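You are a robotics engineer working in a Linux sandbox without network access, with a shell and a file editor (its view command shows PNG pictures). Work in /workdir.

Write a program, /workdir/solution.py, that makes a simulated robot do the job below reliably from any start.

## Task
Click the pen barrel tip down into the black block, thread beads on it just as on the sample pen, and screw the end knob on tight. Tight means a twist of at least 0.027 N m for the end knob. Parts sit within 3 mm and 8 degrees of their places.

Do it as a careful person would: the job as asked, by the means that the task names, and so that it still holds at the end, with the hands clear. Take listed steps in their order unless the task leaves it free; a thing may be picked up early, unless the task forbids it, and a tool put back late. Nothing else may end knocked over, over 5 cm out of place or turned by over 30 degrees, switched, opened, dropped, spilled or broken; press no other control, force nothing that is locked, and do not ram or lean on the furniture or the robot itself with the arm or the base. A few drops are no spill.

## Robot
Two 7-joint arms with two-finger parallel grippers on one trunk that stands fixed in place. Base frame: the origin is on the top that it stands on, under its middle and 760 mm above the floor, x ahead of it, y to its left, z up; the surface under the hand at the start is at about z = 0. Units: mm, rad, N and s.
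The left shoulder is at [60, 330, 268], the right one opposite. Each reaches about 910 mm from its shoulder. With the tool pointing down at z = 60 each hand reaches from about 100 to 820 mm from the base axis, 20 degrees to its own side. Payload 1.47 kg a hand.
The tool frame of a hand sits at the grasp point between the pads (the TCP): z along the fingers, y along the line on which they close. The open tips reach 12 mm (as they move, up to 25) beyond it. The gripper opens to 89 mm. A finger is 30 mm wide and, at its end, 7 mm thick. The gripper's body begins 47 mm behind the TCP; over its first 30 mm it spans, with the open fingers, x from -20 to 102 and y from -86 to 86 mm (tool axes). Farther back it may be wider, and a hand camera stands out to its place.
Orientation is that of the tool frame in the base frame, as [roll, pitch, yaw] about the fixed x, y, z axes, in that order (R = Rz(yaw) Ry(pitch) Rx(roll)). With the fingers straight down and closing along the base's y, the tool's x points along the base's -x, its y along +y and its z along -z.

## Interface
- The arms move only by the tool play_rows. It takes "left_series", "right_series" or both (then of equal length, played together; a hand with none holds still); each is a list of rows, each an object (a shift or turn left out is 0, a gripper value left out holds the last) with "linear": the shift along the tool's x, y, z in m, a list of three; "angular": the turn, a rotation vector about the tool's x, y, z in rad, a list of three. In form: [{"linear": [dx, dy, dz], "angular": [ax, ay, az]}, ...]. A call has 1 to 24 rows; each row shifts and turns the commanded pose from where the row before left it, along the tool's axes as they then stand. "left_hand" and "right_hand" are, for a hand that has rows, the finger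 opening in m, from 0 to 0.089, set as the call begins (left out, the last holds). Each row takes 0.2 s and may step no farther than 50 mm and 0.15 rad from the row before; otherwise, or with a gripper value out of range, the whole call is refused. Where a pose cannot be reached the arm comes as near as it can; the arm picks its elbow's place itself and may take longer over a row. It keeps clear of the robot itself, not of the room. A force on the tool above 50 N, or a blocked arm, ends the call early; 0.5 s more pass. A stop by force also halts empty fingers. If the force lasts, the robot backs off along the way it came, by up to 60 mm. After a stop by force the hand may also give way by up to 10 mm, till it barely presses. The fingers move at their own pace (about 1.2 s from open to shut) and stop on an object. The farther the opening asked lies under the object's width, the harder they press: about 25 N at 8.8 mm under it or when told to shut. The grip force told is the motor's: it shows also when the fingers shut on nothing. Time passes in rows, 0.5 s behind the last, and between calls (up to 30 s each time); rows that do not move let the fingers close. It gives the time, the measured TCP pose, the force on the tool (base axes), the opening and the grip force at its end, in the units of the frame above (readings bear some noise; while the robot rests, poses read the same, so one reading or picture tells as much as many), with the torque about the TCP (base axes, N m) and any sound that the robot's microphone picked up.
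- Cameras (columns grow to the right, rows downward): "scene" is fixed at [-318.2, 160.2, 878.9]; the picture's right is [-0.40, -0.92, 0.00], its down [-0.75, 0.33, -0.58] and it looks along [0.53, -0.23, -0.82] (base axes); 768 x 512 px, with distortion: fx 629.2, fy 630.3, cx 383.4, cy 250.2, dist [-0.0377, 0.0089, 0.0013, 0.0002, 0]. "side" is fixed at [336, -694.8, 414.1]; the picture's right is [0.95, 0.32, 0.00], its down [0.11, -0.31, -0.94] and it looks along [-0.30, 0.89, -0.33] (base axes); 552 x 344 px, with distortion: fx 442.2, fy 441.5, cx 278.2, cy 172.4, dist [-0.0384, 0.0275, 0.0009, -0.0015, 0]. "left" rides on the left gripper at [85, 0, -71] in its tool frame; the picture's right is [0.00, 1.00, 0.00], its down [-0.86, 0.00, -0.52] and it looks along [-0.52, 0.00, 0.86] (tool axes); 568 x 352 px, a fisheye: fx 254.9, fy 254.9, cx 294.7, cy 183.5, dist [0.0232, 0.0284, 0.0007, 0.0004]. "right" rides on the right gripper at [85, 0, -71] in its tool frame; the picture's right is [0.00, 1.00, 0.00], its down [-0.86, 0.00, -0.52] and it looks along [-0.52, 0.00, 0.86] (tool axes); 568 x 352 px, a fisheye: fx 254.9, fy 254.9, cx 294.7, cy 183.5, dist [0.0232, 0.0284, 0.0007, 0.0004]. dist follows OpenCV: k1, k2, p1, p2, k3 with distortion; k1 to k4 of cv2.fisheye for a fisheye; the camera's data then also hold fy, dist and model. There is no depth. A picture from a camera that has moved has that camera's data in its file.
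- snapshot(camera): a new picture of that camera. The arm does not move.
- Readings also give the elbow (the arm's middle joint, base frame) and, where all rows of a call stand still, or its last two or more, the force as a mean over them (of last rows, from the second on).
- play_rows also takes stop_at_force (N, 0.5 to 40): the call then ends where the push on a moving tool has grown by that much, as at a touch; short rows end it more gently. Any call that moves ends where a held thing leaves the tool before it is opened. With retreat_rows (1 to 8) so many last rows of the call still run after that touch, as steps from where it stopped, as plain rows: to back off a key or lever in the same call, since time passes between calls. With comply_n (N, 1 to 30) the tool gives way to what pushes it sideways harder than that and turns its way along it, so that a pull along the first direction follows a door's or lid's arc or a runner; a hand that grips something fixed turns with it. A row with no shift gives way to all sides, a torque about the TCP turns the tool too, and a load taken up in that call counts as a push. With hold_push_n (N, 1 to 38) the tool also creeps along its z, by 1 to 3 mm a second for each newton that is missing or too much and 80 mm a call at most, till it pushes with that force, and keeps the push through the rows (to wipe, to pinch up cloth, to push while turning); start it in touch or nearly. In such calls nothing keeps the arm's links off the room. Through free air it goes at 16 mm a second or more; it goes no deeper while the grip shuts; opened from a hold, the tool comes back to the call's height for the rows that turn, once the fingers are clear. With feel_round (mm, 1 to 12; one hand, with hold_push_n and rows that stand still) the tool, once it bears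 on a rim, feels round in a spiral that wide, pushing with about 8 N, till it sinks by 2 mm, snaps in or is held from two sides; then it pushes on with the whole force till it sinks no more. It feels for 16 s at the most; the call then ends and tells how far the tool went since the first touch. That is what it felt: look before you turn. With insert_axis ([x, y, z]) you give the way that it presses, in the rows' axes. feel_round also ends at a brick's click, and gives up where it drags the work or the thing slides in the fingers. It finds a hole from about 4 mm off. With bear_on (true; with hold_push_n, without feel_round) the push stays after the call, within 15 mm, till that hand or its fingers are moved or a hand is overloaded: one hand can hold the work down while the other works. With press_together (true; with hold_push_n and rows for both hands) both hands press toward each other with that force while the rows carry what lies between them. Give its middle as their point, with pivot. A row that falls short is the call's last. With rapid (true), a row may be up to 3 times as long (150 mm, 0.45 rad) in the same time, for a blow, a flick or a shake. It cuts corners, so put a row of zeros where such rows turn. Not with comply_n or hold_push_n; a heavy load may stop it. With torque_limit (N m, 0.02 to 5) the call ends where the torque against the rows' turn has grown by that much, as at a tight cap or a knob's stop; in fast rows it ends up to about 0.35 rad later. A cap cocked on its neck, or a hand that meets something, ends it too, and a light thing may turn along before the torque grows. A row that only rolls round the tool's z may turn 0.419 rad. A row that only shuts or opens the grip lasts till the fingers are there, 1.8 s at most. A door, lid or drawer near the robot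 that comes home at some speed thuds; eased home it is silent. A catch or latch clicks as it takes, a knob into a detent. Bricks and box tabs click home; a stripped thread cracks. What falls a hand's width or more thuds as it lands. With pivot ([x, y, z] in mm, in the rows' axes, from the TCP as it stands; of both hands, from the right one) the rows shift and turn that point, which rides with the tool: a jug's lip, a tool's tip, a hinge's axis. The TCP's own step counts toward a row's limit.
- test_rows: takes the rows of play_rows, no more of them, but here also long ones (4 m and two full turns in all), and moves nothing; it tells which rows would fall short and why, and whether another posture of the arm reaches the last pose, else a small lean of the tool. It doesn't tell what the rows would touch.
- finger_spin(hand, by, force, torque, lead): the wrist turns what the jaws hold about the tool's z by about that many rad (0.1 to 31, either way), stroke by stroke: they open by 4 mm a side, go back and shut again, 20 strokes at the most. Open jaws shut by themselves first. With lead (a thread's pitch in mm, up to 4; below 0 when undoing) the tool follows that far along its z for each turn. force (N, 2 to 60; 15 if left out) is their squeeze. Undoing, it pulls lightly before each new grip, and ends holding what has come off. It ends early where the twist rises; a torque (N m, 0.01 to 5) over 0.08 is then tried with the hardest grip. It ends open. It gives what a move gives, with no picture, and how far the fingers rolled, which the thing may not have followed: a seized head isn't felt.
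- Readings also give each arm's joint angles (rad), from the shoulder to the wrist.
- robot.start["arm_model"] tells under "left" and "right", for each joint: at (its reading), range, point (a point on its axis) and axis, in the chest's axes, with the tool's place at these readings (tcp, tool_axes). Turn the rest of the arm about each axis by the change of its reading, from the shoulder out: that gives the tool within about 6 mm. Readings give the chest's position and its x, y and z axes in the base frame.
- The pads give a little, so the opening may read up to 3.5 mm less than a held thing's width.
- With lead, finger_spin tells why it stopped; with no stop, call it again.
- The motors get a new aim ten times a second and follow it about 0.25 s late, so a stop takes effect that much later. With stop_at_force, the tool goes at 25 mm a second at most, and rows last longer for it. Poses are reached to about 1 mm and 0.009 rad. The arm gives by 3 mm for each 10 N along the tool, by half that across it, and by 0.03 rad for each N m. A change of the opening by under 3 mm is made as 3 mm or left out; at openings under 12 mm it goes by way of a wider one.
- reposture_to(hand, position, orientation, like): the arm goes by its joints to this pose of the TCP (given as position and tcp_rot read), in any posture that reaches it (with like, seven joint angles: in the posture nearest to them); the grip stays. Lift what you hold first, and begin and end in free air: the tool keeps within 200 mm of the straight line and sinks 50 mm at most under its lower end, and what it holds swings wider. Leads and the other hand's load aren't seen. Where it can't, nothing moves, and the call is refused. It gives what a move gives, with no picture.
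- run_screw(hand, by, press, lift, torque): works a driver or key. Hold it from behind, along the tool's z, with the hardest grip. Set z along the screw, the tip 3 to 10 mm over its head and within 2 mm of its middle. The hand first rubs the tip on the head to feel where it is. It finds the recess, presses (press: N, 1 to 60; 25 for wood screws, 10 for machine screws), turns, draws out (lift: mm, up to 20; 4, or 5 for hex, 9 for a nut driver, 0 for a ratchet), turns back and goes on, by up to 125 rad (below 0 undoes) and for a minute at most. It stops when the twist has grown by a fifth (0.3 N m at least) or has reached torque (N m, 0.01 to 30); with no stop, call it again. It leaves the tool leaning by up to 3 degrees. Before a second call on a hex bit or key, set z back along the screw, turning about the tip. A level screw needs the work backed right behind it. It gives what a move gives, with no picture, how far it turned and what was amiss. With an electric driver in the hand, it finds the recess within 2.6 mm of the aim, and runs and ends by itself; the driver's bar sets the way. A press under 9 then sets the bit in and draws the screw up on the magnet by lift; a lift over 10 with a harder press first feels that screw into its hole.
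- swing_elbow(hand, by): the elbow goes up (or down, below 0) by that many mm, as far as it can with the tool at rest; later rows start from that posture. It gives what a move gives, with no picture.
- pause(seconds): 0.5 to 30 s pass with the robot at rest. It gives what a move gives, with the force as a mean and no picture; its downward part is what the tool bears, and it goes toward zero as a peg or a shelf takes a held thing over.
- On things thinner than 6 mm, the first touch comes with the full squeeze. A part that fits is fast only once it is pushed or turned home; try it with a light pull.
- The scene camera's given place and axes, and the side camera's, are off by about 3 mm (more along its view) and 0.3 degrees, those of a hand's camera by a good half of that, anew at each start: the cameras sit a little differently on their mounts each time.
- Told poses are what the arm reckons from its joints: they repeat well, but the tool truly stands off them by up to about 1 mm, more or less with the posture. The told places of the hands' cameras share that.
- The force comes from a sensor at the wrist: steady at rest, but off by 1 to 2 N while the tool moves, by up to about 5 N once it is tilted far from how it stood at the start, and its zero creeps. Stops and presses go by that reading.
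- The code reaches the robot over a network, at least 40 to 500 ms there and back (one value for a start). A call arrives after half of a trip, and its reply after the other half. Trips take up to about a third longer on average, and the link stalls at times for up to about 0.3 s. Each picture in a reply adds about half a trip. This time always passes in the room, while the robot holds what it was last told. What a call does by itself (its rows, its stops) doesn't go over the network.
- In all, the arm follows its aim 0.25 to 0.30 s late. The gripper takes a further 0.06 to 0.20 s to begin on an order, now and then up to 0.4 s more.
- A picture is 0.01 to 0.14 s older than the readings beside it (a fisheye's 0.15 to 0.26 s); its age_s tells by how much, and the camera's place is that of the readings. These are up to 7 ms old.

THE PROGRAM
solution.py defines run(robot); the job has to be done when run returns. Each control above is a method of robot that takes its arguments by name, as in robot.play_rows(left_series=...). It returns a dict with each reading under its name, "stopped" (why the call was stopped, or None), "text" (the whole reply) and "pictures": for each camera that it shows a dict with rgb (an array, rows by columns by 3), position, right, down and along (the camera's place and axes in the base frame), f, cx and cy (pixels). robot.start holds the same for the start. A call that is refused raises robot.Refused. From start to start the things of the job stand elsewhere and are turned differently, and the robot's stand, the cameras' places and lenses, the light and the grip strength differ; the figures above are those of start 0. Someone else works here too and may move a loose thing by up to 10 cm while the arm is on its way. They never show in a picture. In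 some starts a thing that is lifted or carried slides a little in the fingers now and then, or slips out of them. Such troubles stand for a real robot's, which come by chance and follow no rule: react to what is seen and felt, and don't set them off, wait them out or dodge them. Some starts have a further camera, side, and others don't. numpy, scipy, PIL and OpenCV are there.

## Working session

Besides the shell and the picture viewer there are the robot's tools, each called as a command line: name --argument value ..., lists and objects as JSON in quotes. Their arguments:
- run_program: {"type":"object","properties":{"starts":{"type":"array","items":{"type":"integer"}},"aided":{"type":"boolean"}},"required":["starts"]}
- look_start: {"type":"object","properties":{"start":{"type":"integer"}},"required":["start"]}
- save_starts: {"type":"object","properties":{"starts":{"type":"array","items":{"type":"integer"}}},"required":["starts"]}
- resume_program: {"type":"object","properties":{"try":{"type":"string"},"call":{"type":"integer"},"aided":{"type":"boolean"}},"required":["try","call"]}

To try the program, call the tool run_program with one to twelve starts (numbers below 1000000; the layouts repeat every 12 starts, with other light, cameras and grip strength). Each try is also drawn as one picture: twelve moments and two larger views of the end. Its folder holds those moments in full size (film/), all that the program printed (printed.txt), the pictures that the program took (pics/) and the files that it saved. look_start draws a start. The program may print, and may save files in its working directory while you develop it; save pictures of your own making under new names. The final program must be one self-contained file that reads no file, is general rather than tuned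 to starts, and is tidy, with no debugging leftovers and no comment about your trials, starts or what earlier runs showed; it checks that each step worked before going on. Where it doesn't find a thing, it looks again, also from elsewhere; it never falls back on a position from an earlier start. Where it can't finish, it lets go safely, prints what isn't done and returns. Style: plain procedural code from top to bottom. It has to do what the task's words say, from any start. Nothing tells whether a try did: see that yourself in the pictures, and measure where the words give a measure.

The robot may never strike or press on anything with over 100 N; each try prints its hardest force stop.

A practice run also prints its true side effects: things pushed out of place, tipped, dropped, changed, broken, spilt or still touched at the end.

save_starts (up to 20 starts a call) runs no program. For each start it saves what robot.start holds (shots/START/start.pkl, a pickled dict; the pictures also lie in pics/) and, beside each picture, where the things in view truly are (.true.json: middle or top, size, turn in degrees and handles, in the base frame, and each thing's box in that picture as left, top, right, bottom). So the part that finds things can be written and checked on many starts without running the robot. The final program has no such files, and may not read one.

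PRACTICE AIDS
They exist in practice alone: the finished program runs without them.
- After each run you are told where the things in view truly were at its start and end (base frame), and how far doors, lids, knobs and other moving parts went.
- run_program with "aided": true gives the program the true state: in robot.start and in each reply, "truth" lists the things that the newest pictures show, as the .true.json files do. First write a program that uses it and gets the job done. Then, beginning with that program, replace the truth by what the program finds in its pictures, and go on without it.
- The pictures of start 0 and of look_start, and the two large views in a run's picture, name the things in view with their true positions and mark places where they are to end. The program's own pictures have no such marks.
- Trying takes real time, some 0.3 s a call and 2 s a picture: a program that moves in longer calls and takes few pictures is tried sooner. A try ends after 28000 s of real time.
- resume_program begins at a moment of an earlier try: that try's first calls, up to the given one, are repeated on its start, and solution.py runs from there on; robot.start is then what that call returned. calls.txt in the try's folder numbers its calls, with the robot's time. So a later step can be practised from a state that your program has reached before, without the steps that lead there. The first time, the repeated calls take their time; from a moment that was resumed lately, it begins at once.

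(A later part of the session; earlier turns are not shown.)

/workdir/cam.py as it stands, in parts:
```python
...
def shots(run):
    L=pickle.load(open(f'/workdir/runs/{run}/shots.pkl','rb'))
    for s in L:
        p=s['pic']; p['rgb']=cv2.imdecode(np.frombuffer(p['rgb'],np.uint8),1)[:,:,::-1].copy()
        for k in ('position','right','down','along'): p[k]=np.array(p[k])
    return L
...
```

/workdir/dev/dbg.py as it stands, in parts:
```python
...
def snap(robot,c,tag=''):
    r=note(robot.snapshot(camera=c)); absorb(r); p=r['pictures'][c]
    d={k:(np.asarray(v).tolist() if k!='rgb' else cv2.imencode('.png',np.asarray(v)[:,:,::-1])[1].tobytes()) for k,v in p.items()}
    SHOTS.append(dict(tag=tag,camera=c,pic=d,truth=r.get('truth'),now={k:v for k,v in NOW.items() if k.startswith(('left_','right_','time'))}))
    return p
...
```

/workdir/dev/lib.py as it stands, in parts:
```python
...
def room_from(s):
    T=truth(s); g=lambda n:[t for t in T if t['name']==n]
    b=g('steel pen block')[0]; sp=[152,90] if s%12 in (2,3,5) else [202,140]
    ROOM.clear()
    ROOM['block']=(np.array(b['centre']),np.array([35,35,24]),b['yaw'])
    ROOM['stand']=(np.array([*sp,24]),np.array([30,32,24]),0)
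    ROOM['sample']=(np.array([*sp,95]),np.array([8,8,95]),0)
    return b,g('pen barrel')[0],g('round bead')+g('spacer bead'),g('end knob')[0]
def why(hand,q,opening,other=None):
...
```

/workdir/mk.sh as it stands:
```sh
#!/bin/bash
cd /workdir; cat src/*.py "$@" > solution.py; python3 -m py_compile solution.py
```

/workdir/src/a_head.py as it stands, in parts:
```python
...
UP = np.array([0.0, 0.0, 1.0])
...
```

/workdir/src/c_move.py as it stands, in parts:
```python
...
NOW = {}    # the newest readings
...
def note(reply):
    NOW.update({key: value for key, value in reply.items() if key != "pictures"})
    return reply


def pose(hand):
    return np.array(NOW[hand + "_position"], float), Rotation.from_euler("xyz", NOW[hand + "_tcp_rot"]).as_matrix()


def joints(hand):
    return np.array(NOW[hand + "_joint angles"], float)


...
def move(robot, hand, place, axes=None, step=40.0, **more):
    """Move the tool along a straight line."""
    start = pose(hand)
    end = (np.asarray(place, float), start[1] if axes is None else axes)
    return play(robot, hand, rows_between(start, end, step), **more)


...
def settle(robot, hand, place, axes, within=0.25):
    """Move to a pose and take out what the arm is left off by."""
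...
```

run_program --starts '[2,3,4,5,7,8]' --aided true

```text
start 2: the program ran to its end; ended at 536 s after 372 calls; force stops 0; side effects: none; picture: runs/019_start2/film.png
truly, at the start (base frame, mm): steel pen block middle [90.0, -77.0, 24.0], turned -90.0 degrees; round bead middle [22.0, 130.0, 12.0], turned -95.0 degrees; spacer bead middle [-13.0, 218.0, 9.0], turned -95.0 degrees; round bead middle [69.0, 168.0, 12.0], turned -95.0 degrees; spacer bead middle [-24.0, 92.0, 9.0], turned -95.0 degrees; round bead middle [30.0, 214.0, 12.0], turned -95.0 degrees; spacer bead middle [65.0, 126.0, 9.0], turned -95.0 degrees; round bead middle [-17.0, 176.0, 12.0], turned -95.0 degrees; spacer bead middle [19.0, 88.0, 9.0], turned -95.0 degrees; round bead middle [61.0, 84.0, 12.0], turned -95.0 degrees; pen barrel middle [79.0, -187.0, 20.0], turned -160.0 degrees; end knob middle [26.0, 172.0, 13.0], turned -95.0 degrees; rubber stamp middle [430.0, 500.0, 39.0], turned -80.0 degrees; flamingo pencil pouch zip slider middle [346.0, 119.0, 25.0], slid to 0.0 (shut 0.0, open 209.0); beaded pen middle [431.0, 20.0, 13.0], turned -108.0 degrees; wrapped leopard purse middle [352.0, 88.0, 12.0], turned -90.0 degrees
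truly, at the end (base frame, mm): steel pen block middle [90.0, -77.0, 24.0], turned -90.0 degrees; round bead middle [90.0, -76.0, 103.0], turned 75.0 degrees; spacer bead middle [90.0, -76.0, 112.0], turned 171.0 degrees; round bead middle [89.0, -76.0, 120.0], turned 4.0 degrees; spacer bead middle [90.0, -76.0, 128.0], turned 158.0 degrees; round bead middle [90.0, -76.0, 136.0], turned -31.0 degrees; spacer bead middle [90.0, -76.0, 144.0], turned -109.0 degrees; round bead middle [90.0, -76.0, 152.0], turned 6.0 degrees; spacer bead middle [89.0, -75.0, 161.0], turned -158.0 degrees; round bead middle [90.0, -76.0, 169.0], turned 149.0 degrees; pen barrel middle [90.0, -76.0, 96.0], turned 147.0 degrees; end knob middle [90.0, -75.0, 185.0], turned 153.0 degrees; sample pen middle [152.0, 90.0, 100.0], turned -90.0 degrees; pen rest middle [48.0, -198.0, 9.0], turned -70.0 degrees; badge press lever middle [772.0, 630.0, 250.0], turned to -80.0 degrees (shut -80.0, open 6.0); sample stand middle [153.0, 90.0, 24.0], turned -90.0 degrees
truly, parts that move: flamingo pencil pouch zip slider slides from 0 (shut) to 209 (open) mm: 0 at the start, 0 to 0 on the way, 0 at the end; badge press lever turns from -80 (shut) to 6 (open) degrees: -80 at the start, -80 to -80 on the way, -80 at the end; flamingo pencil pouch flap turns from 0 (shut) to 40 (open) degrees: -0 at the start, -0 to -0 on the way, -0 at the end; mesh zip pouch flap turns from 0 (shut) to 40 (open) degrees: -0 at the start, -0 to -0 on the way, -0 at the end; mesh zip pouch zip slider slides from 0 (shut) to 181 (open) mm: 0 at the start, 0 to 0 on the way, 0 at the end
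69.0, 168.0, 12.0] lean 0 az -105 score 28.9 None
  dz -0.1 gap 15.5 15.5 held [ 4.69 -0.72 19.7 ] up None (array([ 4.73,  0.12, 19.62]), 0)
  rod 15.5 (array([ 5.06,  0.44, 20.41]), 0)
  stack [104.0, 112.0, 121.0]
BEAD 3 spacer bead [-24.0, 92.0, 9.0] lean 20 az 105 score 25.8 None
  dz -0.1 gap 11.8 11.8 held [13.09 -0.01 22.68] up None (array([13.53,  0.58, 23.16]), 0)
  rod 11.8 (array([13.61,  0.64, 23.35]), 0)
  stack [104.0, 112.0, 120.0, 129.0]
BEAD 4 round bead [30.0, 214.0, 12.0] lean 12 az -60 score 28.8 None
  dz -0.1 gap 15.5 15.5 held [10.88 -0.79 20.59] up None (array([10.42, -0.15, 20.57]), 0)
  rod 15.5 (array([10.63, -0.1 , 20.85]), 0)
  stack [104.0, 112.0, 120.0, 129.0, 137.0]
BEAD 5 spacer bead [65.0, 126.0, 9.0] lean 0 az 30 score 28.7 None
  dz 0.0 gap 12.9 12.9 held [ 5.2  -0.11 22.41] up None (array([ 5.63, -0.44, 22.71]), 0)
  rod 12.9 (array([ 5.51,  0.04, 22.32]), 0)
  stack [104.0, 112.0, 120.0, 128.0, 137.0, 145.0]
BEAD 6 round bead [-17.0, 176.0, 12.0] lean 0 az -105 score 29.0 None
  dz 0.3 gap 15.5 15.5 held [ 4.61 -0.05 19.86] up None (array([ 3.8 ,  0.08, 20.27]), 0)
  rod 15.5 (array([ 3.7 , -0.19, 20.2 ]), 1)
  stack [104.0, 112.0, 120.0, 128.0, 137.0, 145.0, 153.0]
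BEAD 7 spacer bead [19.0, 88.0, 9.0] lean 20 az 75 score 20.1 None
  dz -0.1 gap 12.9 12.9 held [12.74  0.32 22.93] up None (array([13.3 ,  0.13, 23.15]), 0)
  rod 12.9 (array([12.91,  0.37, 23.5 ]), 0)
  stack [104.0, 112.0, 120.0, 128.0, 137.0, 145.0, 153.0, 161.0]
BEAD 8 round bead [61.0, 84.0, 12.0] lean 20 az 120 score 20.8 None
  dz -0.0 gap 15.5 15.5 held [ 9.99  0.2  21.06] up None (array([10.76,  0.29, 21.09]), 0)
  rod 15.5 (array([10.57, -0.22, 20.76]), 1)
  stack [104.0, 112.0, 120.0, 128.0, 137.0, 145.0, 153.0, 161.0, 169.0]
KNOB 12.9 [-0.24  0.04 20.4 ]
  rod 12.9 [ 0.54  0.09 21.  ]
down right [ 90.3 -76.5 207.8] F [0.2, 0.0, -0.3] M [0.07, 0.04, 0.0] gap 12.9 28.2 t 471.3 stopped in row 1 (right hand): the force on the tool changed by as much as was asked; the commanded pose now lies on the row's line, as far along as the tool got []
   TRUE end knob [([90.0, -77.0, 187.0], 115.0, 1)]
   TRUE pen barrel [([90.0, -77.0, 95.0], 149.0, 0)]
time_s: 533.9   |fingers rolled: 18.151   |strokes: 7
 right [ 88.6 -75.7 205.1] F [0.4, -0.3, 0.4] M [0.04, 0.07, 0.0] gap 19.6 0.1 t 533.9  []
   TRUE end knob [([90.0, -75.0, 185.0], 153.0, 1)]
   TRUE end knob [([90.0, -75.0, 185.0], 153.0, 1)]

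start 3: the program ran to its end; ended at 535 s after 376 calls; force stops 0; side effects: none; picture: runs/019_start3/film.png
truly, at the start (base frame, mm): steel pen block middle [103.0, -61.0, 24.0], turned -74.0 degrees; round bead middle [19.0, 135.0, 12.0], turned -91.0 degrees; spacer bead middle [-23.0, 219.0, 9.0], turned -91.0 degrees; round bead middle [63.0, 176.0, 12.0], turned -91.0 degrees; spacer bead middle [-25.0, 93.0, 9.0], turned -91.0 degrees; round bead middle [20.0, 219.0, 12.0], turned -91.0 degrees; spacer bead middle [62.0, 134.0, 9.0], turned -91.0 degrees; round bead middle [-23.0, 177.0, 12.0], turned -91.0 degrees; spacer bead middle [18.0, 93.0, 9.0], turned -91.0 degrees; round bead middle [61.0, 92.0, 12.0], turned -91.0 degrees; pen barrel middle [-39.0, -155.0, 20.0], turned 147.0 degrees; end knob middle [20.0, 177.0, 13.0], turned -91.0 degrees; rubber stamp middle [430.0, 500.0, 39.0], turned -80.0 degrees; ink pad middle [410.0, 630.0, 8.0], turned -90.0 degrees; badge blank middle [590.0, 540.0, 3.0], turned -90.0 degrees; sample pen middle [152.0, 90.0, 100.0], turned -90.0 degrees
truly, at the end (base frame, mm): steel pen block middle [103.0, -61.0, 24.0], turned -74.0 degrees; round bead middle [103.0, -60.0, 103.0], turned -97.0 degrees; spacer bead middle [103.0, -60.0, 112.0], turned -75.0 degrees; round bead middle [103.0, -60.0, 120.0], turned 15.0 degrees; spacer bead middle [103.0, -60.0, 128.0], turned 165.0 degrees; round bead middle [103.0, -60.0, 136.0], turned -19.0 degrees; spacer bead middle [103.0, -60.0, 144.0], turned 87.0 degrees; round bead middle [103.0, -60.0, 152.0], turned -2.0 degrees; spacer bead middle [103.0, -60.0, 161.0], turned -162.0 degrees; round bead middle [103.0, -60.0,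 169.0], turned 150.0 degrees; pen barrel middle [103.0, -60.0, 96.0], turned 170.0 degrees; end knob middle [103.0, -60.0, 185.0], turned 18.0 degrees; sample pen middle [152.0, 90.0, 100.0], turned -90.0 degrees; sample stand middle [153.0, 90.0, 24.0], turned -90.0 degrees; badge press lever middle [772.0, 630.0, 250.0], turned to -80.0 degrees (shut -80.0, open 6.0); rubber stamp middle [430.0, 500.0, 39.0], turned -80.0 degrees
truly, parts that move: badge press lever turns from -80 (shut) to 6 (open) degrees: -80 at the start, -80 to -80 on the way, -80 at the end; flamingo pencil pouch flap turns from 0 (shut) to 40 (open) degrees: -0 at the start, -0 to -0 on the way, -0 at the end; mesh zip pouch flap turns from 0 (shut) to 40 (open) degrees: -0 at the start, -0 to -0 on the way, -0 at the end; mesh zip pouch zip slider slides from 0 (shut) to 181 (open) mm: 0 at the start, 0 to 0 on the way, 0 at the end; flamingo pencil pouch zip slider slides from 0 (shut) to 209 (open) mm: 0 at the start, 0 to 0 on the way, 0 at the end
(array([12.73, -0.17, 22.28]), 1)
  rod 12.0 (array([12.96, -0.44, 22.74]), 1)
  stack [103.0, 112.0, 120.0, 128.0]
BEAD 4 round bead [20.0, 219.0, 12.0] lean 12 az -60 score 27.3 None
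  dz -0.2 gap 15.6 15.6 held [10.45 -0.03 20.35] up None (array([10.12, -0.33, 20.43]), 0)
  rod 15.1 (array([10.73, -0.03, 20.72]), 1)
  stack [103.0, 112.0, 120.0, 128.0, 136.0]
BEAD 5 spacer bead [62.0, 134.0, 9.0] lean 0 az 180 score 28.7 None
  dz 0.0 gap 12.8 12.8 held [ 4.9  -0.06 22.4 ] up None (array([ 5.66, -0.07, 21.81]), 1)
  rod 12.8 (array([ 4.67,  0.05, 22.09]), 1)
  stack [103.0, 112.0, 120.0, 128.0, 136.0, 144.0]
BEAD 6 round bead [-23.0, 177.0, 12.0] lean 0 az -90 score 29.0 None
  dz -0.1 gap 16.1 16.1 held [ 5.5  -0.43 19.8 ] up None (array([ 4.64,  0.17, 19.59]), 0)
  rod 16.1 (array([ 5.06,  0.45, 19.91]), 0)
  stack [103.0, 112.0, 120.0, 128.0, 136.0, 144.0, 153.0]
BEAD 7 spacer bead [18.0, 93.0, 9.0] lean 12 az 60 score 19.5 None
  dz -0.3 gap 12.0 12.0 held [13.39 -0.28 22.2 ] up None (array([14.53, -0.27, 22.58]), 0)
  rod 12.0 (array([14.37,  0.24, 22.33]), 0)
  down right [ 95.4 -61.2 208.1] F [0.3, 0.0, 0.2] M [-0.02, 0.04, 0.03] gap 12.0 26.9 t 398.6 stopped in row 1 (right hand): the force on the tool changed by as much as was asked; the commanded pose now lies on the row's line, as far along as the tool got []
time_s: 419.7   |the right tool went since the first touch: [0.1, 2.1, 0.1]
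  stack [103.0, 112.0, 120.0, 128.0, 136.0, 144.0, 152.0, 161.0]
BEAD 8 round bead [61.0, 92.0, 12.0] lean 20 az 120 score 21.3 None
  dz -0.1 gap 15.6 15.6 held [10.79 -0.52 20.66] up None (array([12.31, -0.52, 20.1 ]), 0)
  rod 15.6 (array([11.12, -0.13, 20.63]), 0)
  stack [103.0, 112.0, 120.0, 128.0, 136.0, 144.0, 152.0, 161.0, 169.0]
KNOB 12.8 [ 0.61  0.32 21.7 ]
  rod 12.8 [ 0.05 -0.13 22.7 ]
down right [103.1 -61.1 209.2] F [-0.1, 0.7, 0.3] M [0.02, 0.06, 0.03] gap 12.8 26.8 t 473.3 stopped in row 1 (right hand): the force on the tool changed by as much as was asked; the commanded pose now lies on the row's line, as far along as the tool got []
   TRUE end knob [([103.0, -61.0, 187.0], -92.0, 0)]
   TRUE pen barrel [([103.0, -61.0, 95.0], 173.0, 0)]
time_s: 533.0   |fingers rolled: 16.93   |strokes: 6
 right [103.  -60.3 206.2] F [-0.1, 0.4, -0.1] M [-0.08, 0.01, 0.03] gap 19.9 0.0 t 533.0  []
   TRUE end knob [([103.0, -60.0, 185.0], 18.0, 0)]
   TRUE end knob [([103.0, -60.0, 185.0], 18.0, 0)]

start 4: the program ran to its end; ended at 653 s after 378 calls; force stops 0; side effects: none; picture: runs/019_start4/film.png
truly, at the start (base frame, mm): steel pen block middle [159.0, -9.0, 24.0], turned -110.0 degrees; round bead middle [59.0, 150.0, 12.0], turned -72.0 degrees; spacer bead middle [-9.0, 216.0, 9.0], turned -72.0 degrees; round bead middle [86.0, 203.0, 12.0], turned -72.0 degrees; spacer bead middle [31.0, 96.0, 9.0], turned -72.0 degrees; round bead middle [32.0, 230.0, 12.0], turned -72.0 degrees; spacer bead middle [100.0, 163.0, 9.0], turned -72.0 degrees; round bead middle [5.0, 176.0, 12.0], turned -72.0 degrees; spacer bead middle [72.0, 110.0, 9.0], turned -72.0 degrees; round bead middle [113.0, 124.0, 12.0], turned -72.0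 degrees; pen barrel middle [90.0, -124.0, 20.0], turned 148.0 degrees; end knob middle [45.0, 190.0, 13.0], turned -72.0 degrees; sample pen middle [202.0, 140.0, 100.0], turned -90.0 degrees; flamingo pencil pouch flap middle [340.0, 72.0, 13.0], turned to -0.0 degrees (shut 0.0, open 40.0); gem painting kit middle [417.0, 11.0, 10.0], turned -90.0 degrees; beaded pen middle [481.0, 70.0, 13.0], turned -108.0 degrees
truly, at the end (base frame, mm): steel pen block middle [159.0, -9.0, 24.0], turned -110.0 degrees; round bead middle [159.0, -8.0, 105.0], turned -44.0 degrees; spacer bead middle [160.0, -8.0, 113.0], turned 134.0 degrees; round bead middle [160.0, -8.0, 121.0], turned -46.0 degrees; spacer bead middle [160.0, -9.0, 129.0], turned -123.0 degrees; round bead middle [160.0, -8.0, 137.0], turned 25.0 degrees; spacer bead middle [160.0, -9.0, 145.0], turned 127.0 degrees; round bead middle [160.0, -8.0, 154.0], turned 20.0 degrees; spacer bead middle [160.0, -9.0, 162.0], turned -37.0 degrees; round bead middle [161.0, -8.0, 170.0], turned -51.0 degrees; pen barrel middle [159.0, -9.0, 97.0], turned -172.0 degrees; end knob middle [160.0, -8.0, 186.0], turned 138.0 degrees; sample pen middle [202.0, 140.0, 100.0], turned -90.0 degrees; sample stand middle [203.0, 140.0, 24.0], turned -90.0 degrees; rubber stamp middle [480.0, 550.0, 39.0], turned -80.0 degrees; pen rest middle [62.0, -107.0, 9.0], turned -122.0 degrees
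truly, parts that move: flamingo pencil pouch flap turns from 0 (shut) to 40 (open) degrees: -0 at the start, -0 to -0 on the way, -0 at the end; mesh zip pouch zip slider slides from 0 (shut) to 181 (open) mm: 0 at the start, 0 to 0 on the way, 0 at the end; mesh zip pouch flap turns from 0 (shut) to 40 (open) degrees: -0 at the start, -0 to -0 on the way, -0 at the end; postal scale tare button slides from 0 (shut) to 2 (open) mm: -0 at the start, -0 to -0 on the way, -0 at the end; flamingo pencil pouch zip slider slides from 0 (shut) to 209 (open) mm: 0 at the start, 0 to 0 on the way, 0 at the end; badge press lever turns from -80 (shut) to 6 (open) degrees: -80 at the start, -80 to -80 on the way, -80 at the end
6.0, 203.0, 12.0] lean 0 az -45 score 23.7 None
  dz 0.9 gap 15.2 15.2 held [ 5.13  0.7  20.49] up None (array([ 4.6 , -1.06, 20.61]), 0)
  rod 15.2 (array([ 5.2 ,  0.51, 19.9 ]), 0)
  stack [105.0, 113.0, 121.0]
BEAD 3 spacer bead [31.0, 96.0, 9.0] lean 12 az 45 score 24.8 None
  dz 0.1 gap 12.0 12.0 held [13.87 -0.18 22.82] up None (array([14.42, -0.09, 24.03]), 0)
  rod 12.0 (array([14.48,  0.3 , 23.69]), 0)
  stack [105.0, 113.0, 121.0, 129.0]
BEAD 4 round bead [32.0, 230.0, 12.0] lean 20 az -105 score 23.3 None
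  dz 0.5 gap 15.5 15.5 held [11.22  0.2  21.88] up None (array([10.39, -0.48, 22.07]), 1)
  rod 15.2 (array([12.25,  0.14, 21.44]), 2)
  stack [105.0, 113.0, 121.0, 129.0, 137.0]
BEAD 5 spacer bead [100.0, 163.0, 9.0] lean 0 az 180 score 28.9 None
  dz 0.7 gap 12.0 12.0 held [ 4.75 -0.14 23.01] up None (array([ 4.26, -0.02, 22.41]), 2)
  rod 12.0 (array([ 5.94,  0.15, 22.39]), 2)
  stack [105.0, 113.0, 121.0, 129.0, 137.0, 145.0]
BEAD 6 round bead [5.0, 176.0, 12.0] lean 0 az -105 score 29.0 None
  dz 0.9 gap 15.5 14.8 held [ 4.95 -0.13 20.7 ] up None (array([ 4.42,  0.26, 19.7 ]), 0)
  rod 14.8 (array([ 5.1 , -0.27, 19.1 ]), 0)
  SLID
  stack [105.0, 113.0, 121.0, 129.0, 137.0, 145.0, 154.0]
BEAD 7 spacer bead [72.0, 110.0, 9.0] lean 0 az -45 score 28.6 None
  dz 0.6 gap 12.0 12.0 held [ 4.93 -0.11 23.02] up None (array([ 4.7 , -0.47, 22.52]), 1)
  rod 12.0 (array([ 4.9,  0. , 22.2]), 1)
  stack [105.0, 113.0, 121.0, 129.0, 137.0, 145.0, 154.0, 162.0]
BEAD 8 round bead [113.0, 124.0, 12.0] lean 0 az -30 score 28.7 None
  dz -0.9 gap 16.0 16.0 held [ 4.92 -0.09 18.6 ] up None (array([ 5.32, -0.02, 19.79]), 0)
  rod 16.0 (array([ 4.84, -0.35, 19.79]), 0)
  stack [105.0, 113.0, 121.0, 129.0, 137.0, 145.0, 154.0, 162.0, 170.0]
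KNOB 12.8 [ 0.08 -0.07 20.5 ]
  rod 12.8 [ 0.14 -0.27 19.8 ]
down right [159.   -8.9 207.6] F [0.1, 0.2, -1.2] M [0.06, 0.0, 0.02] gap 12.8 19.6 t 588.1 stopped in row 1 (right hand): the force on the tool changed by as much as was asked; the commanded pose now lies on the row's line, as far along as the tool got []
   TRUE end knob [([160.0, -9.0, 188.0], 31.0, 1)]
   TRUE pen barrel [([159.0, -9.0, 96.0], -170.0, 0)]
time_s: 648.9   |fingers rolled: 16.93   |strokes: 6
 right [158.3  -9.5 202.8] F [0.2, -0.1, -0.6] M [0.03, 0.04, 0.01] gap 20.8 0.1 t 648.9  []
   TRUE end knob [([160.0, -8.0, 186.0], 138.0, 1)]
   TRUE end knob [([160.0, -8.0, 186.0], 138.0, 1)]

start 5: the program ran to its end; ended at 509 s after 398 calls; force stops 0; side effects: none; picture: runs/019_start5/film.png
truly, at the start (base frame, mm): steel pen block middle [107.0, -65.0, 24.0], turned -107.0 degrees; round bead middle [6.0, 131.0, 12.0], turned -93.0 degrees; spacer bead middle [-33.0, 217.0, 9.0], turned -93.0 degrees; round bead middle [51.0, 171.0, 12.0], turned -93.0 degrees; spacer bead middle [-39.0, 92.0, 9.0], turned -93.0 degrees; round bead middle [10.0, 215.0, 12.0], turned -93.0 degrees; spacer bead middle [49.0, 129.0, 9.0], turned -93.0 degrees; round bead middle [-35.0, 175.0, 12.0], turned -93.0 degrees; spacer bead middle [4.0, 89.0, 9.0], turned -93.0 degrees; round bead middle [47.0, 87.0, 12.0], turned -93.0 degrees; pen barrel middle [40.0, -167.0, 20.0], turned -164.0 degrees; end knob middle [8.0, 173.0, 13.0], turned -93.0 degrees; flamingo pencil pouch zip slider middle [346.0, 119.0, 25.0], slid to 0.0 (shut 0.0, open 209.0); beaded pen middle [431.0, 20.0, 13.0], turned -108.0 degrees; wrapped leopard purse middle [352.0, 88.0, 12.0], turned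 -90.0 degrees; sample pen middle [152.0, 90.0, 100.0], turned -90.0 degrees
truly, at the end (base frame, mm): steel pen block middle [107.0, -65.0, 24.0], turned -107.0 degrees; round bead middle [107.0, -66.0, 104.0], turned -82.0 degrees; spacer bead middle [107.0, -65.0, 112.0], turned -11.0 degrees; round bead middle [107.0, -65.0, 120.0], turned 30.0 degrees; spacer bead middle [107.0, -65.0, 128.0], turned 156.0 degrees; round bead middle [10.0, 216.0, 12.0], turned -93.0 degrees; spacer bead middle [107.0, -65.0, 134.0], turned 80.0 degrees; round bead middle [107.0, -65.0, 142.0], turned -8.0 degrees; spacer bead middle [107.0, -65.0, 150.0], turned 172.0 degrees; round bead middle [107.0, -65.0, 159.0], turned -143.0 degrees; pen barrel middle [107.0, -65.0, 96.0], turned -169.0 degrees; end knob middle [107.0, -65.0, 186.0], turned 35.0 degrees; sample pen middle [152.0, 90.0, 100.0], turned -90.0 degrees; sample stand middle [153.0, 90.0, 24.0], turned -90.0 degrees; badge press lever middle [772.0, 630.0, 250.0], turned to -80.0 degrees (shut -80.0, open 6.0); pen rest middle [9.0, -175.0, 9.0], turned -74.0 degrees
truly, parts that move: flamingo pencil pouch zip slider slides from 0 (shut) to 209 (open) mm: 0 at the start, 0 to 0 on the way, 0 at the end; flamingo pencil pouch flap turns from 0 (shut) to 40 (open) degrees: -0 at the start, -0 to -0 on the way, -0 at the end; badge press lever turns from -80 (shut) to 6 (open) degrees: -80 at the start, -80 to -80 on the way, -80 at the end; mesh zip pouch flap turns from 0 (shut) to 40 (open) degrees: -0 at the start, -0 to -0 on the way, -0 at the end; mesh zip pouch zip slider slides from 0 (shut) to 181 (open) mm: 0 at the start, 0 to 0 on the way, 0 at the end; stapler arm turns from 0 (shut) to 9 (open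) degrees: -0 at the start, -0 to -0 on the way, -0 at the end
 az 120 score 28.7 None
  dz 0.3 gap 12.0 12.0 held [13.54  0.05 22.95] up None (array([14.64,  0.28, 22.86]), 1)
  rod 12.0 (array([15.07,  0.27, 21.1 ]), 1)
  SLID
  stack [103.0, 112.0, 120.0, 128.0]
BEAD 4 round bead [10.0, 215.0, 12.0] lean 0 az 15 score 22.0 None
  dz 195.2 gap 0.0 0.0 held [  3.7   -0.32 214.81] up None None
  SLIPPED [([10.0, 215.0, 12.0], 0)]
BEAD 4 round bead [10.0, 215.0, 12.0] lean 0 az 15 score 22.0 None
  dz 194.0 gap 0.0 0.0 held [  5.46   0.22 213.8 ] up None None
  SLIPPED [([10.0, 215.0, 12.0], 0)]
BEAD 4 round bead [10.0, 215.0, 12.0] lean 0 az 15 score 22.0 None
  dz 194.1 gap 0.0 0.0 held [  4.85   0.16 213.7 ] up None None
  SLIPPED [([10.0, 215.0, 12.0], 0)]
BEAD 5 spacer bead [49.0, 129.0, 9.0] lean 0 az 180 score 28.7 None
  dz 0.6 gap 12.8 12.8 held [ 5.4   0.46 22.8 ] up None (array([ 5.44,  0.62, 23.29]), 0)
  rod 12.8 (array([ 6.06,  0.6 , 22.21]), 0)
  stack [103.0, 112.0, 120.0, 128.0, 134.0]
BEAD 6 round bead [-35.0, 175.0, 12.0] lean 0 az -90 score 29.0 None
  dz 0.6 gap 15.9 15.9 held [ 4.92 -0.   20.62] up None (array([ 4.42,  0.11, 20.12]), 0)
  rod 15.9 (array([ 4.01,  0.11, 18.62]), 1)
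  SLID
  stack [103.0, 112.0, 120.0, 128.0, 133.0, 142.0]
BEAD 7 spacer bead [4.0, 89.0, 9.0] lean 20 az 90 score 19.3 None
  dz 0.4 gap 12.8 12.8 held [13.16  0.   23.3 ] up None (array([14.3 ,  0.37, 22.77]), 0)
  rod 12.8 (array([13.62,  0.09, 21.65]), 1)
  SLID
  stack [103.0, 112.0, 120.0, 128.0, 133.0, 142.0, 150.0]
BEAD 8 round bead [47.0, 87.0, 12.0] lean 12 az 45 score 19.9 None
  dz -1.4 gap 15.9 15.9 held [10.61 -0.01 19.12] up None (array([10.12, -0.64, 18.72]), 0)
  rod 15.9 (array([10.23, -0.17, 20.81]), 1)
  SLID
  stack [103.0, 112.0, 120.0, 128.0, 133.0, 142.0, 150.0, 158.0]
KNOB 12.8 [ 0.16  0.53 21.5 ]
  rod 12.8 [-0.74  0.53 20.3 ]
down right [106.9 -65.  207.1] F [-0.2, 0.4, -0.1] M [-0.04, -0.12, 0.01] gap 12.8 27.8 t 447.4 stopped in row 1 (right hand): the force on the tool changed by as much as was asked; the commanded pose now lies on the row's line, as far along as the tool got []
   TRUE end knob [([106.0, -65.0, 187.0], -78.0, 0)]
   TRUE pen barrel [([107.0, -65.0, 95.0], -167.0, 0)]
time_s: 507.3   |fingers rolled: 16.93   |strokes: 6
 right [106.4 -64.3 203. ] F [-0.3, 0.8, -0.1] M [-0.12, -0.05, 0.01] gap 19.6 0.1 t 507.3  []
   TRUE end knob [([107.0, -65.0, 186.0], 35.0, 0)]
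   TRUE end knob [([107.0, -65.0, 186.0], 35.0, 0)]

start 7: the program ran to its end; ended at 523 s after 390 calls; force stops 0; side effects: none; picture: runs/019_start7/film.png
truly, at the start (base frame, mm): steel pen block middle [166.0, 9.0, 24.0], turned -105.0 degrees; round bead middle [19.0, 138.0, 12.0], turned -82.0 degrees; spacer bead middle [-35.0, 215.0, 9.0], turned -82.0 degrees; round bead middle [56.0, 185.0, 12.0], turned -82.0 degrees; spacer bead middle [-18.0, 91.0, 9.0], turned -82.0 degrees; round bead middle [7.0, 221.0, 12.0], turned -82.0 degrees; spacer bead middle [61.0, 144.0, 9.0], turned -82.0 degrees; round bead middle [-30.0, 174.0, 12.0], turned -82.0 degrees; spacer bead middle [24.0, 96.0, 9.0], turned -82.0 degrees; round bead middle [67.0, 102.0, 12.0], turned -82.0 degrees; pen barrel middle [43.0, -113.0, 20.0], turned 160.0 degrees; end knob middle [13.0, 180.0, 13.0], turned -82.0 degrees; beaded pen middle [481.0, 70.0, 13.0], turned -108.0 degrees; gem painting kit middle [417.0, 11.0, 10.0], turned -90.0 degrees; satin pouch middle [461.0, 30.0, 2.0], turned -90.0 degrees; mesh gift bag middle [499.0, 43.0, 1.0], turned -90.0 degrees
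truly, at the end (base frame, mm): steel pen block middle [166.0, 9.0, 24.0], turned -105.0 degrees; round bead middle [166.0, 8.0, 103.0], turned -58.0 degrees; spacer bead middle [166.0, 8.0, 112.0], turned 32.0 degrees; round bead middle [166.0, 9.0, 120.0], turned 23.0 degrees; spacer bead middle [166.0, 9.0, 128.0], turned 157.0 degrees; round bead middle [166.0, 9.0, 136.0], turned 13.0 degrees; spacer bead middle [166.0, 8.0, 144.0], turned -54.0 degrees; round bead middle [166.0, 9.0, 152.0], turned 8.0 degrees; spacer bead middle [166.0, 9.0, 161.0], turned -163.0 degrees; round bead middle [166.0, 8.0, 169.0], turned -115.0 degrees; pen barrel middle [166.0, 9.0, 96.0], turned -161.0 degrees; end knob middle [166.0, 8.0, 185.0], turned 133.0 degrees; sample pen middle [202.0, 140.0, 100.0], turned -90.0 degrees; sample stand middle [203.0, 140.0, 24.0], turned -90.0 degrees; rubber stamp middle [480.0, 550.0, 39.0], turned -80.0 degrees; ink pad middle [460.0, 680.0, 8.0], turned -90.0 degrees
truly, parts that move: flamingo pencil pouch flap turns from 0 (shut) to 40 (open) degrees: -0 at the start, -0 to -0 on the way, -0 at the end; badge press lever turns from -80 (shut) to 6 (open) degrees: -80 at the start, -80 to -80 on the way, -80 at the end; postal scale tare button slides from 0 (shut) to 2 (open) mm: -0 at the start, -0 to -0 on the way, -0 at the end; flamingo pencil pouch zip slider slides from 0 (shut) to 209 (open) mm: 0 at the start, 0 to 0 on the way, 0 at the end
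s line, as far along as the tool got []
time_s: 270.6   |the right tool went since the first touch: [-0.2, 0.4, 0.0]
  stack [103.0, 112.0, 120.0, 128.0]
BEAD 4 round bead [7.0, 221.0, 12.0] lean 12 az -90 score 26.3 None
  dz 0.0 gap 15.6 15.6 held [10.71 -0.66 20.52] up None (array([ 9.97,  0.51, 20.37]), 0)
  rod 15.6 (array([ 9.71, -0.4 , 20.01]), 0)
  stack [103.0, 112.0, 120.0, 128.0, 136.0]
BEAD 5 spacer bead [61.0, 144.0, 9.0] lean 0 az -45 score 28.7 None
  MOVED near5 spacer bead [57.0, 182.0, 9.0] -81.0 5 by 38 311.7
  not there [([55.0, 201.0, 9.0], 0)]
  MOVED high5 spacer bead [55.0, 201.0, 9.0] -86.0 0 by 57 315.1
BEAD 5 spacer bead [55.0, 201.0, 9.0] lean 0 az -45 score 28.8 None
  dz 0.0 gap 12.9 12.2 held [ 5.09 -0.33 22.3 ] up None (array([ 5.37, -0.18, 21.8 ]), 0)
  rod 12.2 (array([ 5.36, -0.15, 21.71]), 1)
  stack [103.0, 112.0, 120.0, 128.0, 136.0, 144.0]
BEAD 6 round bead [-30.0, 174.0, 12.0] lean 0 az -90 score 29.0 None
  dz -0.1 gap 15.6 15.6 held [ 5.26  0.   19.64] up None (array([ 3.34,  0.78, 19.91]), 0)
  rod 15.6 (array([ 3.26, -0.48, 19.63]), 1)
  SLID
  stack [103.0, 112.0, 120.0, 128.0, 136.0, 144.0, 153.0]
BEAD 7 spacer bead [24.0, 96.0, 9.0] lean 12 az 60 score 23.2 None
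  MOVED grip7 spacer bead [24.0, 99.0, 9.0] -91.0 2 by 3 385.3
  dz -0.4 gap 12.2 12.2 held [12.94  0.2  22.44] up None (array([14.96, -0.55, 21.82]), 2)
  rod 12.2 (array([14.64, -0.15, 22.02]), 2)
  SLID
  stack [103.0, 112.0, 120.0, 128.0, 136.0, 144.0, 152.0, 161.0]
BEAD 8 round bead [67.0, 102.0, 12.0] lean 0 az 30 score 22.4 None
  dz -0.2 gap 15.0 15.0 held [ 5.11 -0.04 19.6 ] up None (array([ 4.8 , -0.91, 19.4 ]), 0)
  rod 15.0 (array([ 5.04, -0.05, 19.89]), 0)
  stack [103.0, 112.0, 120.0, 128.0, 136.0, 144.0, 152.0, 161.0, 169.0]
KNOB 12.9 [ 0.2  0.9 20.2]
  rod 12.9 [-0.5  -0.69 20.2 ]
down right [165.7   9.  207.1] F [0.1, 0.1, 0.0] M [0.05, 0.04, 0.0] gap 12.9 27.6 t 460.5 stopped in row 1 (right hand): the force on the tool changed by as much as was asked; the commanded pose now lies on the row's line, as far along as the tool got []
   TRUE end knob [([165.0, 10.0, 187.0], 24.0, 1)]
   TRUE pen barrel [([166.0, 9.0, 95.0], -159.0, 0)]
time_s: 521.5   |fingers rolled: 16.93   |strokes: 6
 right [165.8   9.7 204.1] F [0.2, -0.3, -0.4] M [0.04, 0.03, 0.0] gap 19.7 0.0 t 521.5  []
   TRUE end knob [([166.0, 8.0, 185.0], 133.0, 0)]
   TRUE end knob [([166.0, 8.0, 185.0], 133.0, 0)]

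start 8: the program ran to its end; ended at 523 s after 381 calls; force stops 0; side effects: none; picture: runs/019_start8/film.png
truly, at the start (base frame, mm): steel pen block middle [139.0, 5.0, 24.0], turned -119.0 degrees; round bead middle [34.0, 138.0, 12.0], turned -86.0 degrees; spacer bead middle [-15.0, 218.0, 9.0], turned -86.0 degrees; round bead middle [74.0, 183.0, 12.0], turned -86.0 degrees; spacer bead middle [-5.0, 93.0, 9.0], turned -86.0 degrees; round bead middle [28.0, 222.0, 12.0], turned -86.0 degrees; spacer bead middle [77.0, 141.0, 9.0], turned -86.0 degrees; round bead middle [-12.0, 177.0, 12.0], turned -86.0 degrees; spacer bead middle [37.0, 96.0, 9.0], turned -86.0 degrees; round bead middle [80.0, 100.0, 12.0], turned -86.0 degrees; pen barrel middle [40.0, -93.0, 20.0], turned -176.0 degrees; end knob middle [31.0, 180.0, 13.0], turned -86.0 degrees; sample pen middle [202.0, 140.0, 100.0], turned -90.0 degrees; flamingo pencil pouch flap middle [340.0, 72.0, 13.0], turned to -0.0 degrees (shut 0.0, open 40.0); gem painting kit middle [417.0, 11.0, 10.0], turned -90.0 degrees; beaded pen middle [481.0, 70.0, 13.0], turned -108.0 degrees
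truly, at the end (base frame, mm): steel pen block middle [139.0, 5.0, 24.0], turned -119.0 degrees; round bead middle [138.0, 6.0, 105.0], turned -54.0 degrees; spacer bead middle [138.0, 6.0, 113.0], turned -180.0 degrees; round bead middle [138.0, 6.0, 121.0], turned 26.0 degrees; spacer bead middle [138.0, 7.0, 130.0], turned -165.0 degrees; round bead middle [138.0, 7.0, 138.0], turned -15.0 degrees; spacer bead middle [138.0, 7.0, 146.0], turned -33.0 degrees; round bead middle [138.0, 7.0, 154.0], turned 19.0 degrees; spacer bead middle [138.0, 7.0, 162.0], turned -126.0 degrees; round bead middle [138.0, 7.0, 171.0], turned 159.0 degrees; pen barrel middle [139.0, 6.0, 97.0], turned 178.0 degrees; end knob middle [138.0, 7.0, 187.0], turned 131.0 degrees; sample pen middle [202.0, 140.0, 100.0], turned -90.0 degrees; sample stand middle [203.0, 140.0, 24.0], turned -90.0 degrees; rubber stamp middle [480.0, 550.0, 39.0], turned -80.0 degrees; pen rest middle [8.0, -95.0, 9.0], turned -86.0 degrees
truly, parts that move: flamingo pencil pouch flap turns from 0 (shut) to 40 (open) degrees: -0 at the start, -0 to -0 on the way, -0 at the end; mesh zip pouch flap turns from 0 (shut) to 40 (open) degrees: -0 at the start, -0 to -0 on the way, -0 at the end; mesh zip pouch zip slider slides from 0 (shut) to 181 (open) mm: 0 at the start, 0 to 0 on the way, 0 at the end; postal scale tare button slides from 0 (shut) to 2 (open) mm: -0 at the start, -0 to -0 on the way, -0 at the end; flamingo pencil pouch zip slider slides from 0 (shut) to 209 (open) mm: 0 at the start, 0 to 0 on the way, 0 at the end; badge press lever turns from -80 (shut) to 6 (open) degrees: -80 at the start, -80 to -80 on the way, -80 at the end
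2 19.5 ] up None (array([ 3.47, -0.44, 19.31]), 1)
  rod 14.8 (array([ 5.4 , -0.69, 18.8 ]), 1)
  stack [105.0, 113.0, 121.0]
BEAD 3 spacer bead [-5.0, 93.0, 9.0] lean 20 az 90 score 23.1 None
  dz -0.0 gap 13.0 13.0 held [12.84 -0.14 23.  ] up None (array([14.24,  0.09, 22.17]), 0)
  rod 13.0 (array([13.97, -0.55, 21.73]), 0)
  SLID
  stack [105.0, 113.0, 121.0, 129.0]
BEAD 4 round bead [28.0, 222.0, 12.0] lean 12 az -60 score 23.8 None
  dz -0.3 gap 14.8 14.8 held [10.77 -0.11 20.43] up None (array([ 9.26, -1.57, 19.82]), 0)
  rod 14.8 (array([10.7 , -0.93, 20.15]), 0)
  stack [105.0, 113.0, 121.0, 129.0, 138.0]
BEAD 5 spacer bead [77.0, 141.0, 9.0] lean 0 az -45 score 28.7 None
  MOVED grip5 bead board [33.0, 162.0, 3.0] -85.0 0 by 3 296.9
  dz -0.1 gap 13.0 13.0 held [ 4.57  0.47 22.49] up None (array([ 4.36, -1.3 , 22.09]), 1)
  rod 13.0 (array([ 4.8 , -1.29, 21.7 ]), 1)
  SLID
  stack [105.0, 113.0, 121.0, 129.0, 137.0, 146.0]
BEAD 6 round bead [-12.0, 177.0, 12.0] lean 0 az -105 score 29.0 None
  dz -0.1 gap 14.8 14.8 held [ 5.42  0.26 19.55] up None (array([ 3.89, -0.24, 19.47]), 0)
  rod 14.8 (array([ 5.2 , -1.06, 18.5 ]), 1)
  SLID
  stack [105.0, 113.0, 121.0, 129.0, 137.0, 146.0, 154.0]
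BEAD 7 spacer bead [37.0, 96.0, 9.0] lean 12 az 45 score 27.1 None
  dz -0.2 gap 13.0 13.0 held [12.57 -0.33 22.48] up None (array([13.58,  0.24, 21.53]), 0)
  rod 13.0 (array([14.23, -1.21, 21.2 ]), 0)
  SLID
  stack [105.0, 113.0, 121.0, 129.0, 137.0, 145.0, 154.0, 162.0]
BEAD 8 round bead [80.0, 100.0, 12.0] lean 0 az 120 score 23.0 None
  dz -1.5 gap 14.8 14.8 held [ 5.51  0.09 18.41] up None (array([ 4.96,  0.92, 18.5 ]), 0)
  rod 14.8 (array([ 5.4 , -0.88, 19.41]), 1)
  stack [105.0, 113.0, 121.0, 129.0, 137.0, 145.0, 154.0, 162.0, 170.0]
KNOB 13.0 [ 0.13 -0.65 20.2 ]
  rod 13.0 [ 1.96 -0.65 19.99]
down right [140.    5.2 208.1] F [0.2, 0.4, 0.2] M [-0.03, 0.06, -0.02] gap 13.0 27.7 t 458.8 stopped in row 1 (right hand): the force on the tool changed by as much as was asked; the commanded pose now lies on the row's line, as far along as the tool got []
   TRUE end knob [([142.0, 6.0, 188.0], 20.0, 1)]
   TRUE pen barrel [([139.0, 6.0, 96.0], -180.0, 0)]
time_s: 520.5   |fingers rolled: 16.93   |strokes: 6
 right [137.9   5.  203. ] F [0.7, 0.0, 0.2] M [0.02, 0.12, -0.02] gap 19.4 0.1 t 520.5  []
   TRUE end knob [([138.0, 7.0, 187.0], 131.0, 1)]
   TRUE end knob [([138.0, 7.0, 187.0], 131.0, 1)]
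```

```bash
cd /workdir; for s in 2 3 4 5 7 8; do echo == $s; grep -h "MOVED\|SLIP\|HEARD\|barrel grip\|  up \|  over\|  in left\|travel\|SKIP\|  down" runs/019_start$s/printed.txt | grep -v "^  dz" | cut -c1-130; done
```

```text
== 2
  travel right no way score 9.5
  travel right None score 8.6
barrel grip None 12.9 [24.    0.14 10.92]
  up None 12.9 [23.33  0.25 10.7 ] 90
  over 12.9 [23.68 -0.33 10.84] 0
  in left [105.3 -86.   75.4] F [1.3, -1.2, 8.5] M [0.03, -0.15, -0.01] gap 12.9 28.1 t 91.2  [('heard', 'snap')]
== 3
  travel right no way score 10.0
barrel grip None 12.8 [24.56  0.57 11.04]
  up None 12.8 [24.95  0.91 10.85] 90
  over 12.8 [25.81 -0.37 12.12] 0
  in left [120.4 -64.8  74.1] F [-2.1, -0.4, 8.9] M [0.04, 0.22, -0.08] gap 12.8 27.0 t 74.6  [('heard', 'snap')]
  down right [ 98.4 -60.1 206. ] F [-0.2, 0.1, -0.2] M [-0.01, -0.02, 0.01] gap 16.1 26.4 t 121.1 stopped in row 1 (right hand): t
  down right [ 98.1 -60.2 206.2] F [-0.2, -0.3, 0.4] M [0.01, 0.01, 0.01] gap 12.8 27.1 t 172.9 stopped in row 1 (right hand): the
  down right [ 99.3 -61.  206. ] F [0.2, 0.0, -0.4] M [-0.01, 0.02, 0.02] gap 15.1 26.6 t 216.1 stopped in row 1 (right hand): the
  down right [ 95.4 -61.2 208.1] F [0.3, 0.0, 0.2] M [-0.02, 0.04, 0.03] gap 12.0 26.9 t 398.6 stopped in row 1 (right hand): the 
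== 4
  travel right no way score 9.5
barrel grip None 12.8 [23.61  0.08 11.48]
  up None 12.8 [24.19  0.35 11.63] 90
  over 12.8 [24.5   0.38 11.79] 0
  in left [175.7  -6.1  76.6] F [0.6, 0.5, 8.4] M [0.03, 0.07, -0.05] gap 12.8 20.1 t 113.2  [('heard', 'snap')]
== 5
  travel right no way score 8.7
barrel grip None 12.8 [24.27  0.94 10.89]
  up None 12.8 [23.59  0.4  11.38] 90
  over 12.8 [24.19 -0.03 10.93] 0
  in left [123.9 -61.   74.6] F [0.8, 0.5, 9.8] M [-0.02, 0.16, 0.02] gap 12.8 27.6 t 80.2  [('heard', 'snap')]
  SLIPPED [([10.0, 215.0, 12.0], 0)]
  SLIPPED [([10.0, 215.0, 12.0], 0)]
  SLIPPED [([10.0, 215.0, 12.0], 0)]
== 7
  travel right no way score 9.1
barrel grip None 12.9 [25.16  0.48 11.17]
  up None 12.9 [25.18  0.04 11.06] 90
  over 12.9 [25.97 -0.29 11.22] 0
  in left [182.8  13.9  73.3] F [-0.4, -0.4, 9.1] M [-0.07, 0.09, 0.12] gap 12.9 27.8 t 75.4  [('heard', 'snap')]
  down right [160.3   8.8 205.5] F [0.2, -0.1, 0.0] M [0.0, 0.03, 0.0] gap 11.9 27.7 t 151.4 stopped in row 1 (right hand): the fo
  down right [161.2   8.6 205.7] F [0.4, -0.3, 0.4] M [0.02, 0.05, -0.02] gap 15.0 28.0 t 192.8 stopped in row 1 (right hand): the
  down right [160.9  10.5 209.2] F [0.0, 0.0, -0.2] M [0.0, 0.01, 0.0] gap 12.9 28.2 t 245.9 stopped in row 1 (right hand): the fo
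  MOVED near5 spacer bead [57.0, 182.0, 9.0] -81.0 5 by 38 311.7
  MOVED high5 spacer bead [55.0, 201.0, 9.0] -86.0 0 by 57 315.1
  MOVED grip7 spacer bead [24.0, 99.0, 9.0] -91.0 2 by 3 385.3
== 8
  travel right no way score 9.1
  travel left None score 0.7
barrel grip None 13.0 [25.03  0.26 10.58]
  up None 13.0 [25.37  0.59 10.12] 90
  over 13.0 [25.3   0.22 11.34] 0
  in left [156.    5.7  75.7] F [-1.6, 0.1, 7.3] M [-0.05, 0.22, 0.07] gap 13.0 28.1 t 90.5  [('heard', 'snap')]
  MOVED grip5 bead board [33.0, 162.0, 3.0] -85.0 0 by 3 296.9
```

```bash
cd /workdir && python3 - <<'E'
from cam import *
L=shots('019_start7')
calls=[l.split() for l in open('runs/019_start7/calls.txt')]
sn=[c for c in calls if c[3]=='snapshot']
print(len(sn),len(L))
for c,s in zip(sn,L):
    if s['tag'] in('rod0','rod1','rodk','tipk','onk','bar5','barin'): print(s['tag'],c[:2],s['now']['right_position'])
E
cat > dev/p3.py <<'E'
from lib import *
from cam import shots
L=shots('019_start5')
s=[s for s in L if s['tag']=='grip4'][0];NOW.update(s['now']);room_from(5)
print(pose('right')[0],joints('right'),joints('left'),why('right',joints('right'),23))
E
python3 dev/p3.py
cat > dev/e9.py <<'E'
def run(robot):
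    note(robot.start); p0,A=pose('right'); top=p0-UP*15.5
    for ax in (0,1):
        res=[]
        for e in (0,1.5,2.2,2.9,3.6,-1.5,-2.2,-2.9,-3.6):
            p=top+e*np.eye(3)[ax]
            settle(robot,'right',p,A);q=pose('right')[0]
            s=move(robot,'right',p-UP*8,A,stop_at_force=4,step=2);r=pose('right')[0]
            res.append('%.1f:%s%.1f'%((q-top)[ax],'S' if s else '',(r-q)[2])+(' F%s'%NOW['right_force'] if abs(NOW['right_force'][2])>1.2 else ''))
            move(robot,'right',p,A)
        print(ax,*res,sep=' | ')
    move(robot,'right',p0,A);snap(robot,'right')
E
./mk.sh dev/dbg.py dev/e9.py
```

```text
85 85
bar5 ['52', '64.7'] [470.9, -600.3, 323.7]
barin ['67', '77.1'] [470.9, -600.3, 323.7]
rod0 ['97', '112.8'] [161.5, 8.1, 223.8]
rod1 ['126', '146.9'] [160.2, 8.7, 224.3]
rodk ['372', '455.9'] [166.4, 9.3, 224.2]
tipk ['377', '459.3'] [166.4, 9.3, 211.9]
onk ['379', '460.5'] [165.7, 9.0, 207.1]
[  5.8 213.9 226.5] [ 0.76  0.48  1.11  1.7  -0.46  1.25  1.71] [-1.55  0.1   0.98  1.7   0.    1.4   1.49] {'other': (23, 7, 25)}
```

resume_program --try "runs/019_start7" --call 126 --aided true

```text
start 7: the program ran to its end; ended at 242 s after 108 calls; force stops 0; side effects: bp barrel on the floor; bp bead1 is still touched; picture: runs/020_start7/film.png
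truly, at the start (base frame, mm): steel pen block middle [166.0, 9.0, 24.0], turned -105.0 degrees; round bead middle [19.0, 138.0, 12.0], turned -82.0 degrees; spacer bead middle [-35.0, 215.0, 9.0], turned -82.0 degrees; round bead middle [56.0, 185.0, 12.0], turned -82.0 degrees; spacer bead middle [-18.0, 91.0, 9.0], turned -82.0 degrees; round bead middle [7.0, 221.0, 12.0], turned -82.0 degrees; spacer bead middle [61.0, 144.0, 9.0], turned -82.0 degrees; round bead middle [-30.0, 174.0, 12.0], turned -82.0 degrees; spacer bead middle [24.0, 96.0, 9.0], turned -82.0 degrees; round bead middle [67.0, 102.0, 12.0], turned -82.0 degrees; pen barrel middle [43.0, -113.0, 20.0], turned 160.0 degrees; end knob middle [13.0, 180.0, 13.0], turned -82.0 degrees; beaded pen middle [481.0, 70.0, 13.0], turned -108.0 degrees; gem painting kit middle [417.0, 11.0, 10.0], turned -90.0 degrees; satin pouch middle [461.0, 30.0, 2.0], turned -90.0 degrees; mesh gift bag middle [499.0, 43.0, 1.0], turned -90.0 degrees
truly, at the end (base frame, mm): steel pen block middle [166.0, 9.0, 24.0], turned -105.0 degrees; round bead middle [176.0, -86.0, 7.0], turned 128.0 degrees; spacer bead middle [164.0, 9.0, 202.0], turned 10.0 degrees; round bead middle [56.0, 186.0, 12.0], turned -82.0 degrees; spacer bead middle [-18.0, 91.0, 9.0], turned -82.0 degrees; round bead middle [7.0, 221.0, 12.0], turned -82.0 degrees; spacer bead middle [61.0, 144.0, 9.0], turned -82.0 degrees; round bead middle [-30.0, 174.0, 12.0], turned -82.0 degrees; spacer bead middle [24.0, 97.0, 9.0], turned -82.0 degrees; round bead middle [67.0, 102.0, 12.0], turned -82.0 degrees; pen barrel middle [-412.0, 53.0, -754.0], turned -4.0 degrees; end knob middle [13.0, 180.0, 13.0], turned -82.0 degrees; sample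 pen middle [202.0, 140.0, 100.0], turned -90.0 degrees; sample stand middle [203.0, 140.0, 24.0], turned -90.0 degrees; flamingo pencil pouch flap middle [340.0, 72.0, 13.0], turned to -0.0 degrees (shut 0.0, open 40.0); pen rest middle [13.0, -102.0, 9.0], turned -110.0 degrees
truly, parts that move: flamingo pencil pouch flap turns from 0 (shut) to 40 (open) degrees: -0 at the start, -0 to -0 on the way, -0 at the end; badge press lever turns from -80 (shut) to 6 (open) degrees: -80 at the start, -80 to -80 on the way, -80 at the end; postal scale tare button slides from 0 (shut) to 2 (open) mm: -0 at the start, -0 to -0 on the way, -0 at the end; flamingo pencil pouch zip slider slides from 0 (shut) to 209 (open) mm: 0 at the start, 0 to 0 on the way, 0 at the end
0 | 0.0:-9.1 | 0.8:-9.1 | 2.7:-8.4 | 2.9:-8.8 | 2.9:-9.0 | -1.5:-9.0 | -2.9:-9.1 | -2.6:-9.2 | -3.4:-7.1
1 | 0.4:-8.0 | 1.5:-7.8 | 3.1:-9.1 | 2.3:-6.2 | 2.9:-6.4 | -1.1:-8.3 | -2.2:-8.4 | -3.1:-9.3 | -4.3:-7.8
```

```bash
cd /workdir && ls runs/020_start7/film; python3 -c "
import cv2
im=cv2.imread('runs/020_start7/film.png');print(im.shape);cv2.imwrite('v/m1.png',cv2.resize(im,None,fx=0.8,fy=0.8,interpolation=cv2.INTER_AREA))"; sed -n '125,140p' runs/020_start7/calls.txt | tr '\n' ';'
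```

```text
00_0s.png
01_20s.png
02_41s.png
03_57s.png
04_74s.png
05_91s.png
06_108s.png
07_129s.png
08_154s.png
09_182s.png
10_214s.png
11_242s.png
(1000, 1280, 3)
125 141.0 s play_rows;126 141.1 s snapshot;127 141.9 s play_rows;128 142.7 s play_rows;129 143.6 s play_rows;130 144.4 s play_rows;131 146.0 s play_rows;132 146.8 s play_rows;133 147.6 s play_rows;134 148.4 s play_rows;135 149.3 s play_rows;136 150.1 s play_rows;137 151.7 s play_rows;138 152.5 s play_rows;139 153.3 s play_rows;140 154.2 s play_rows;
```

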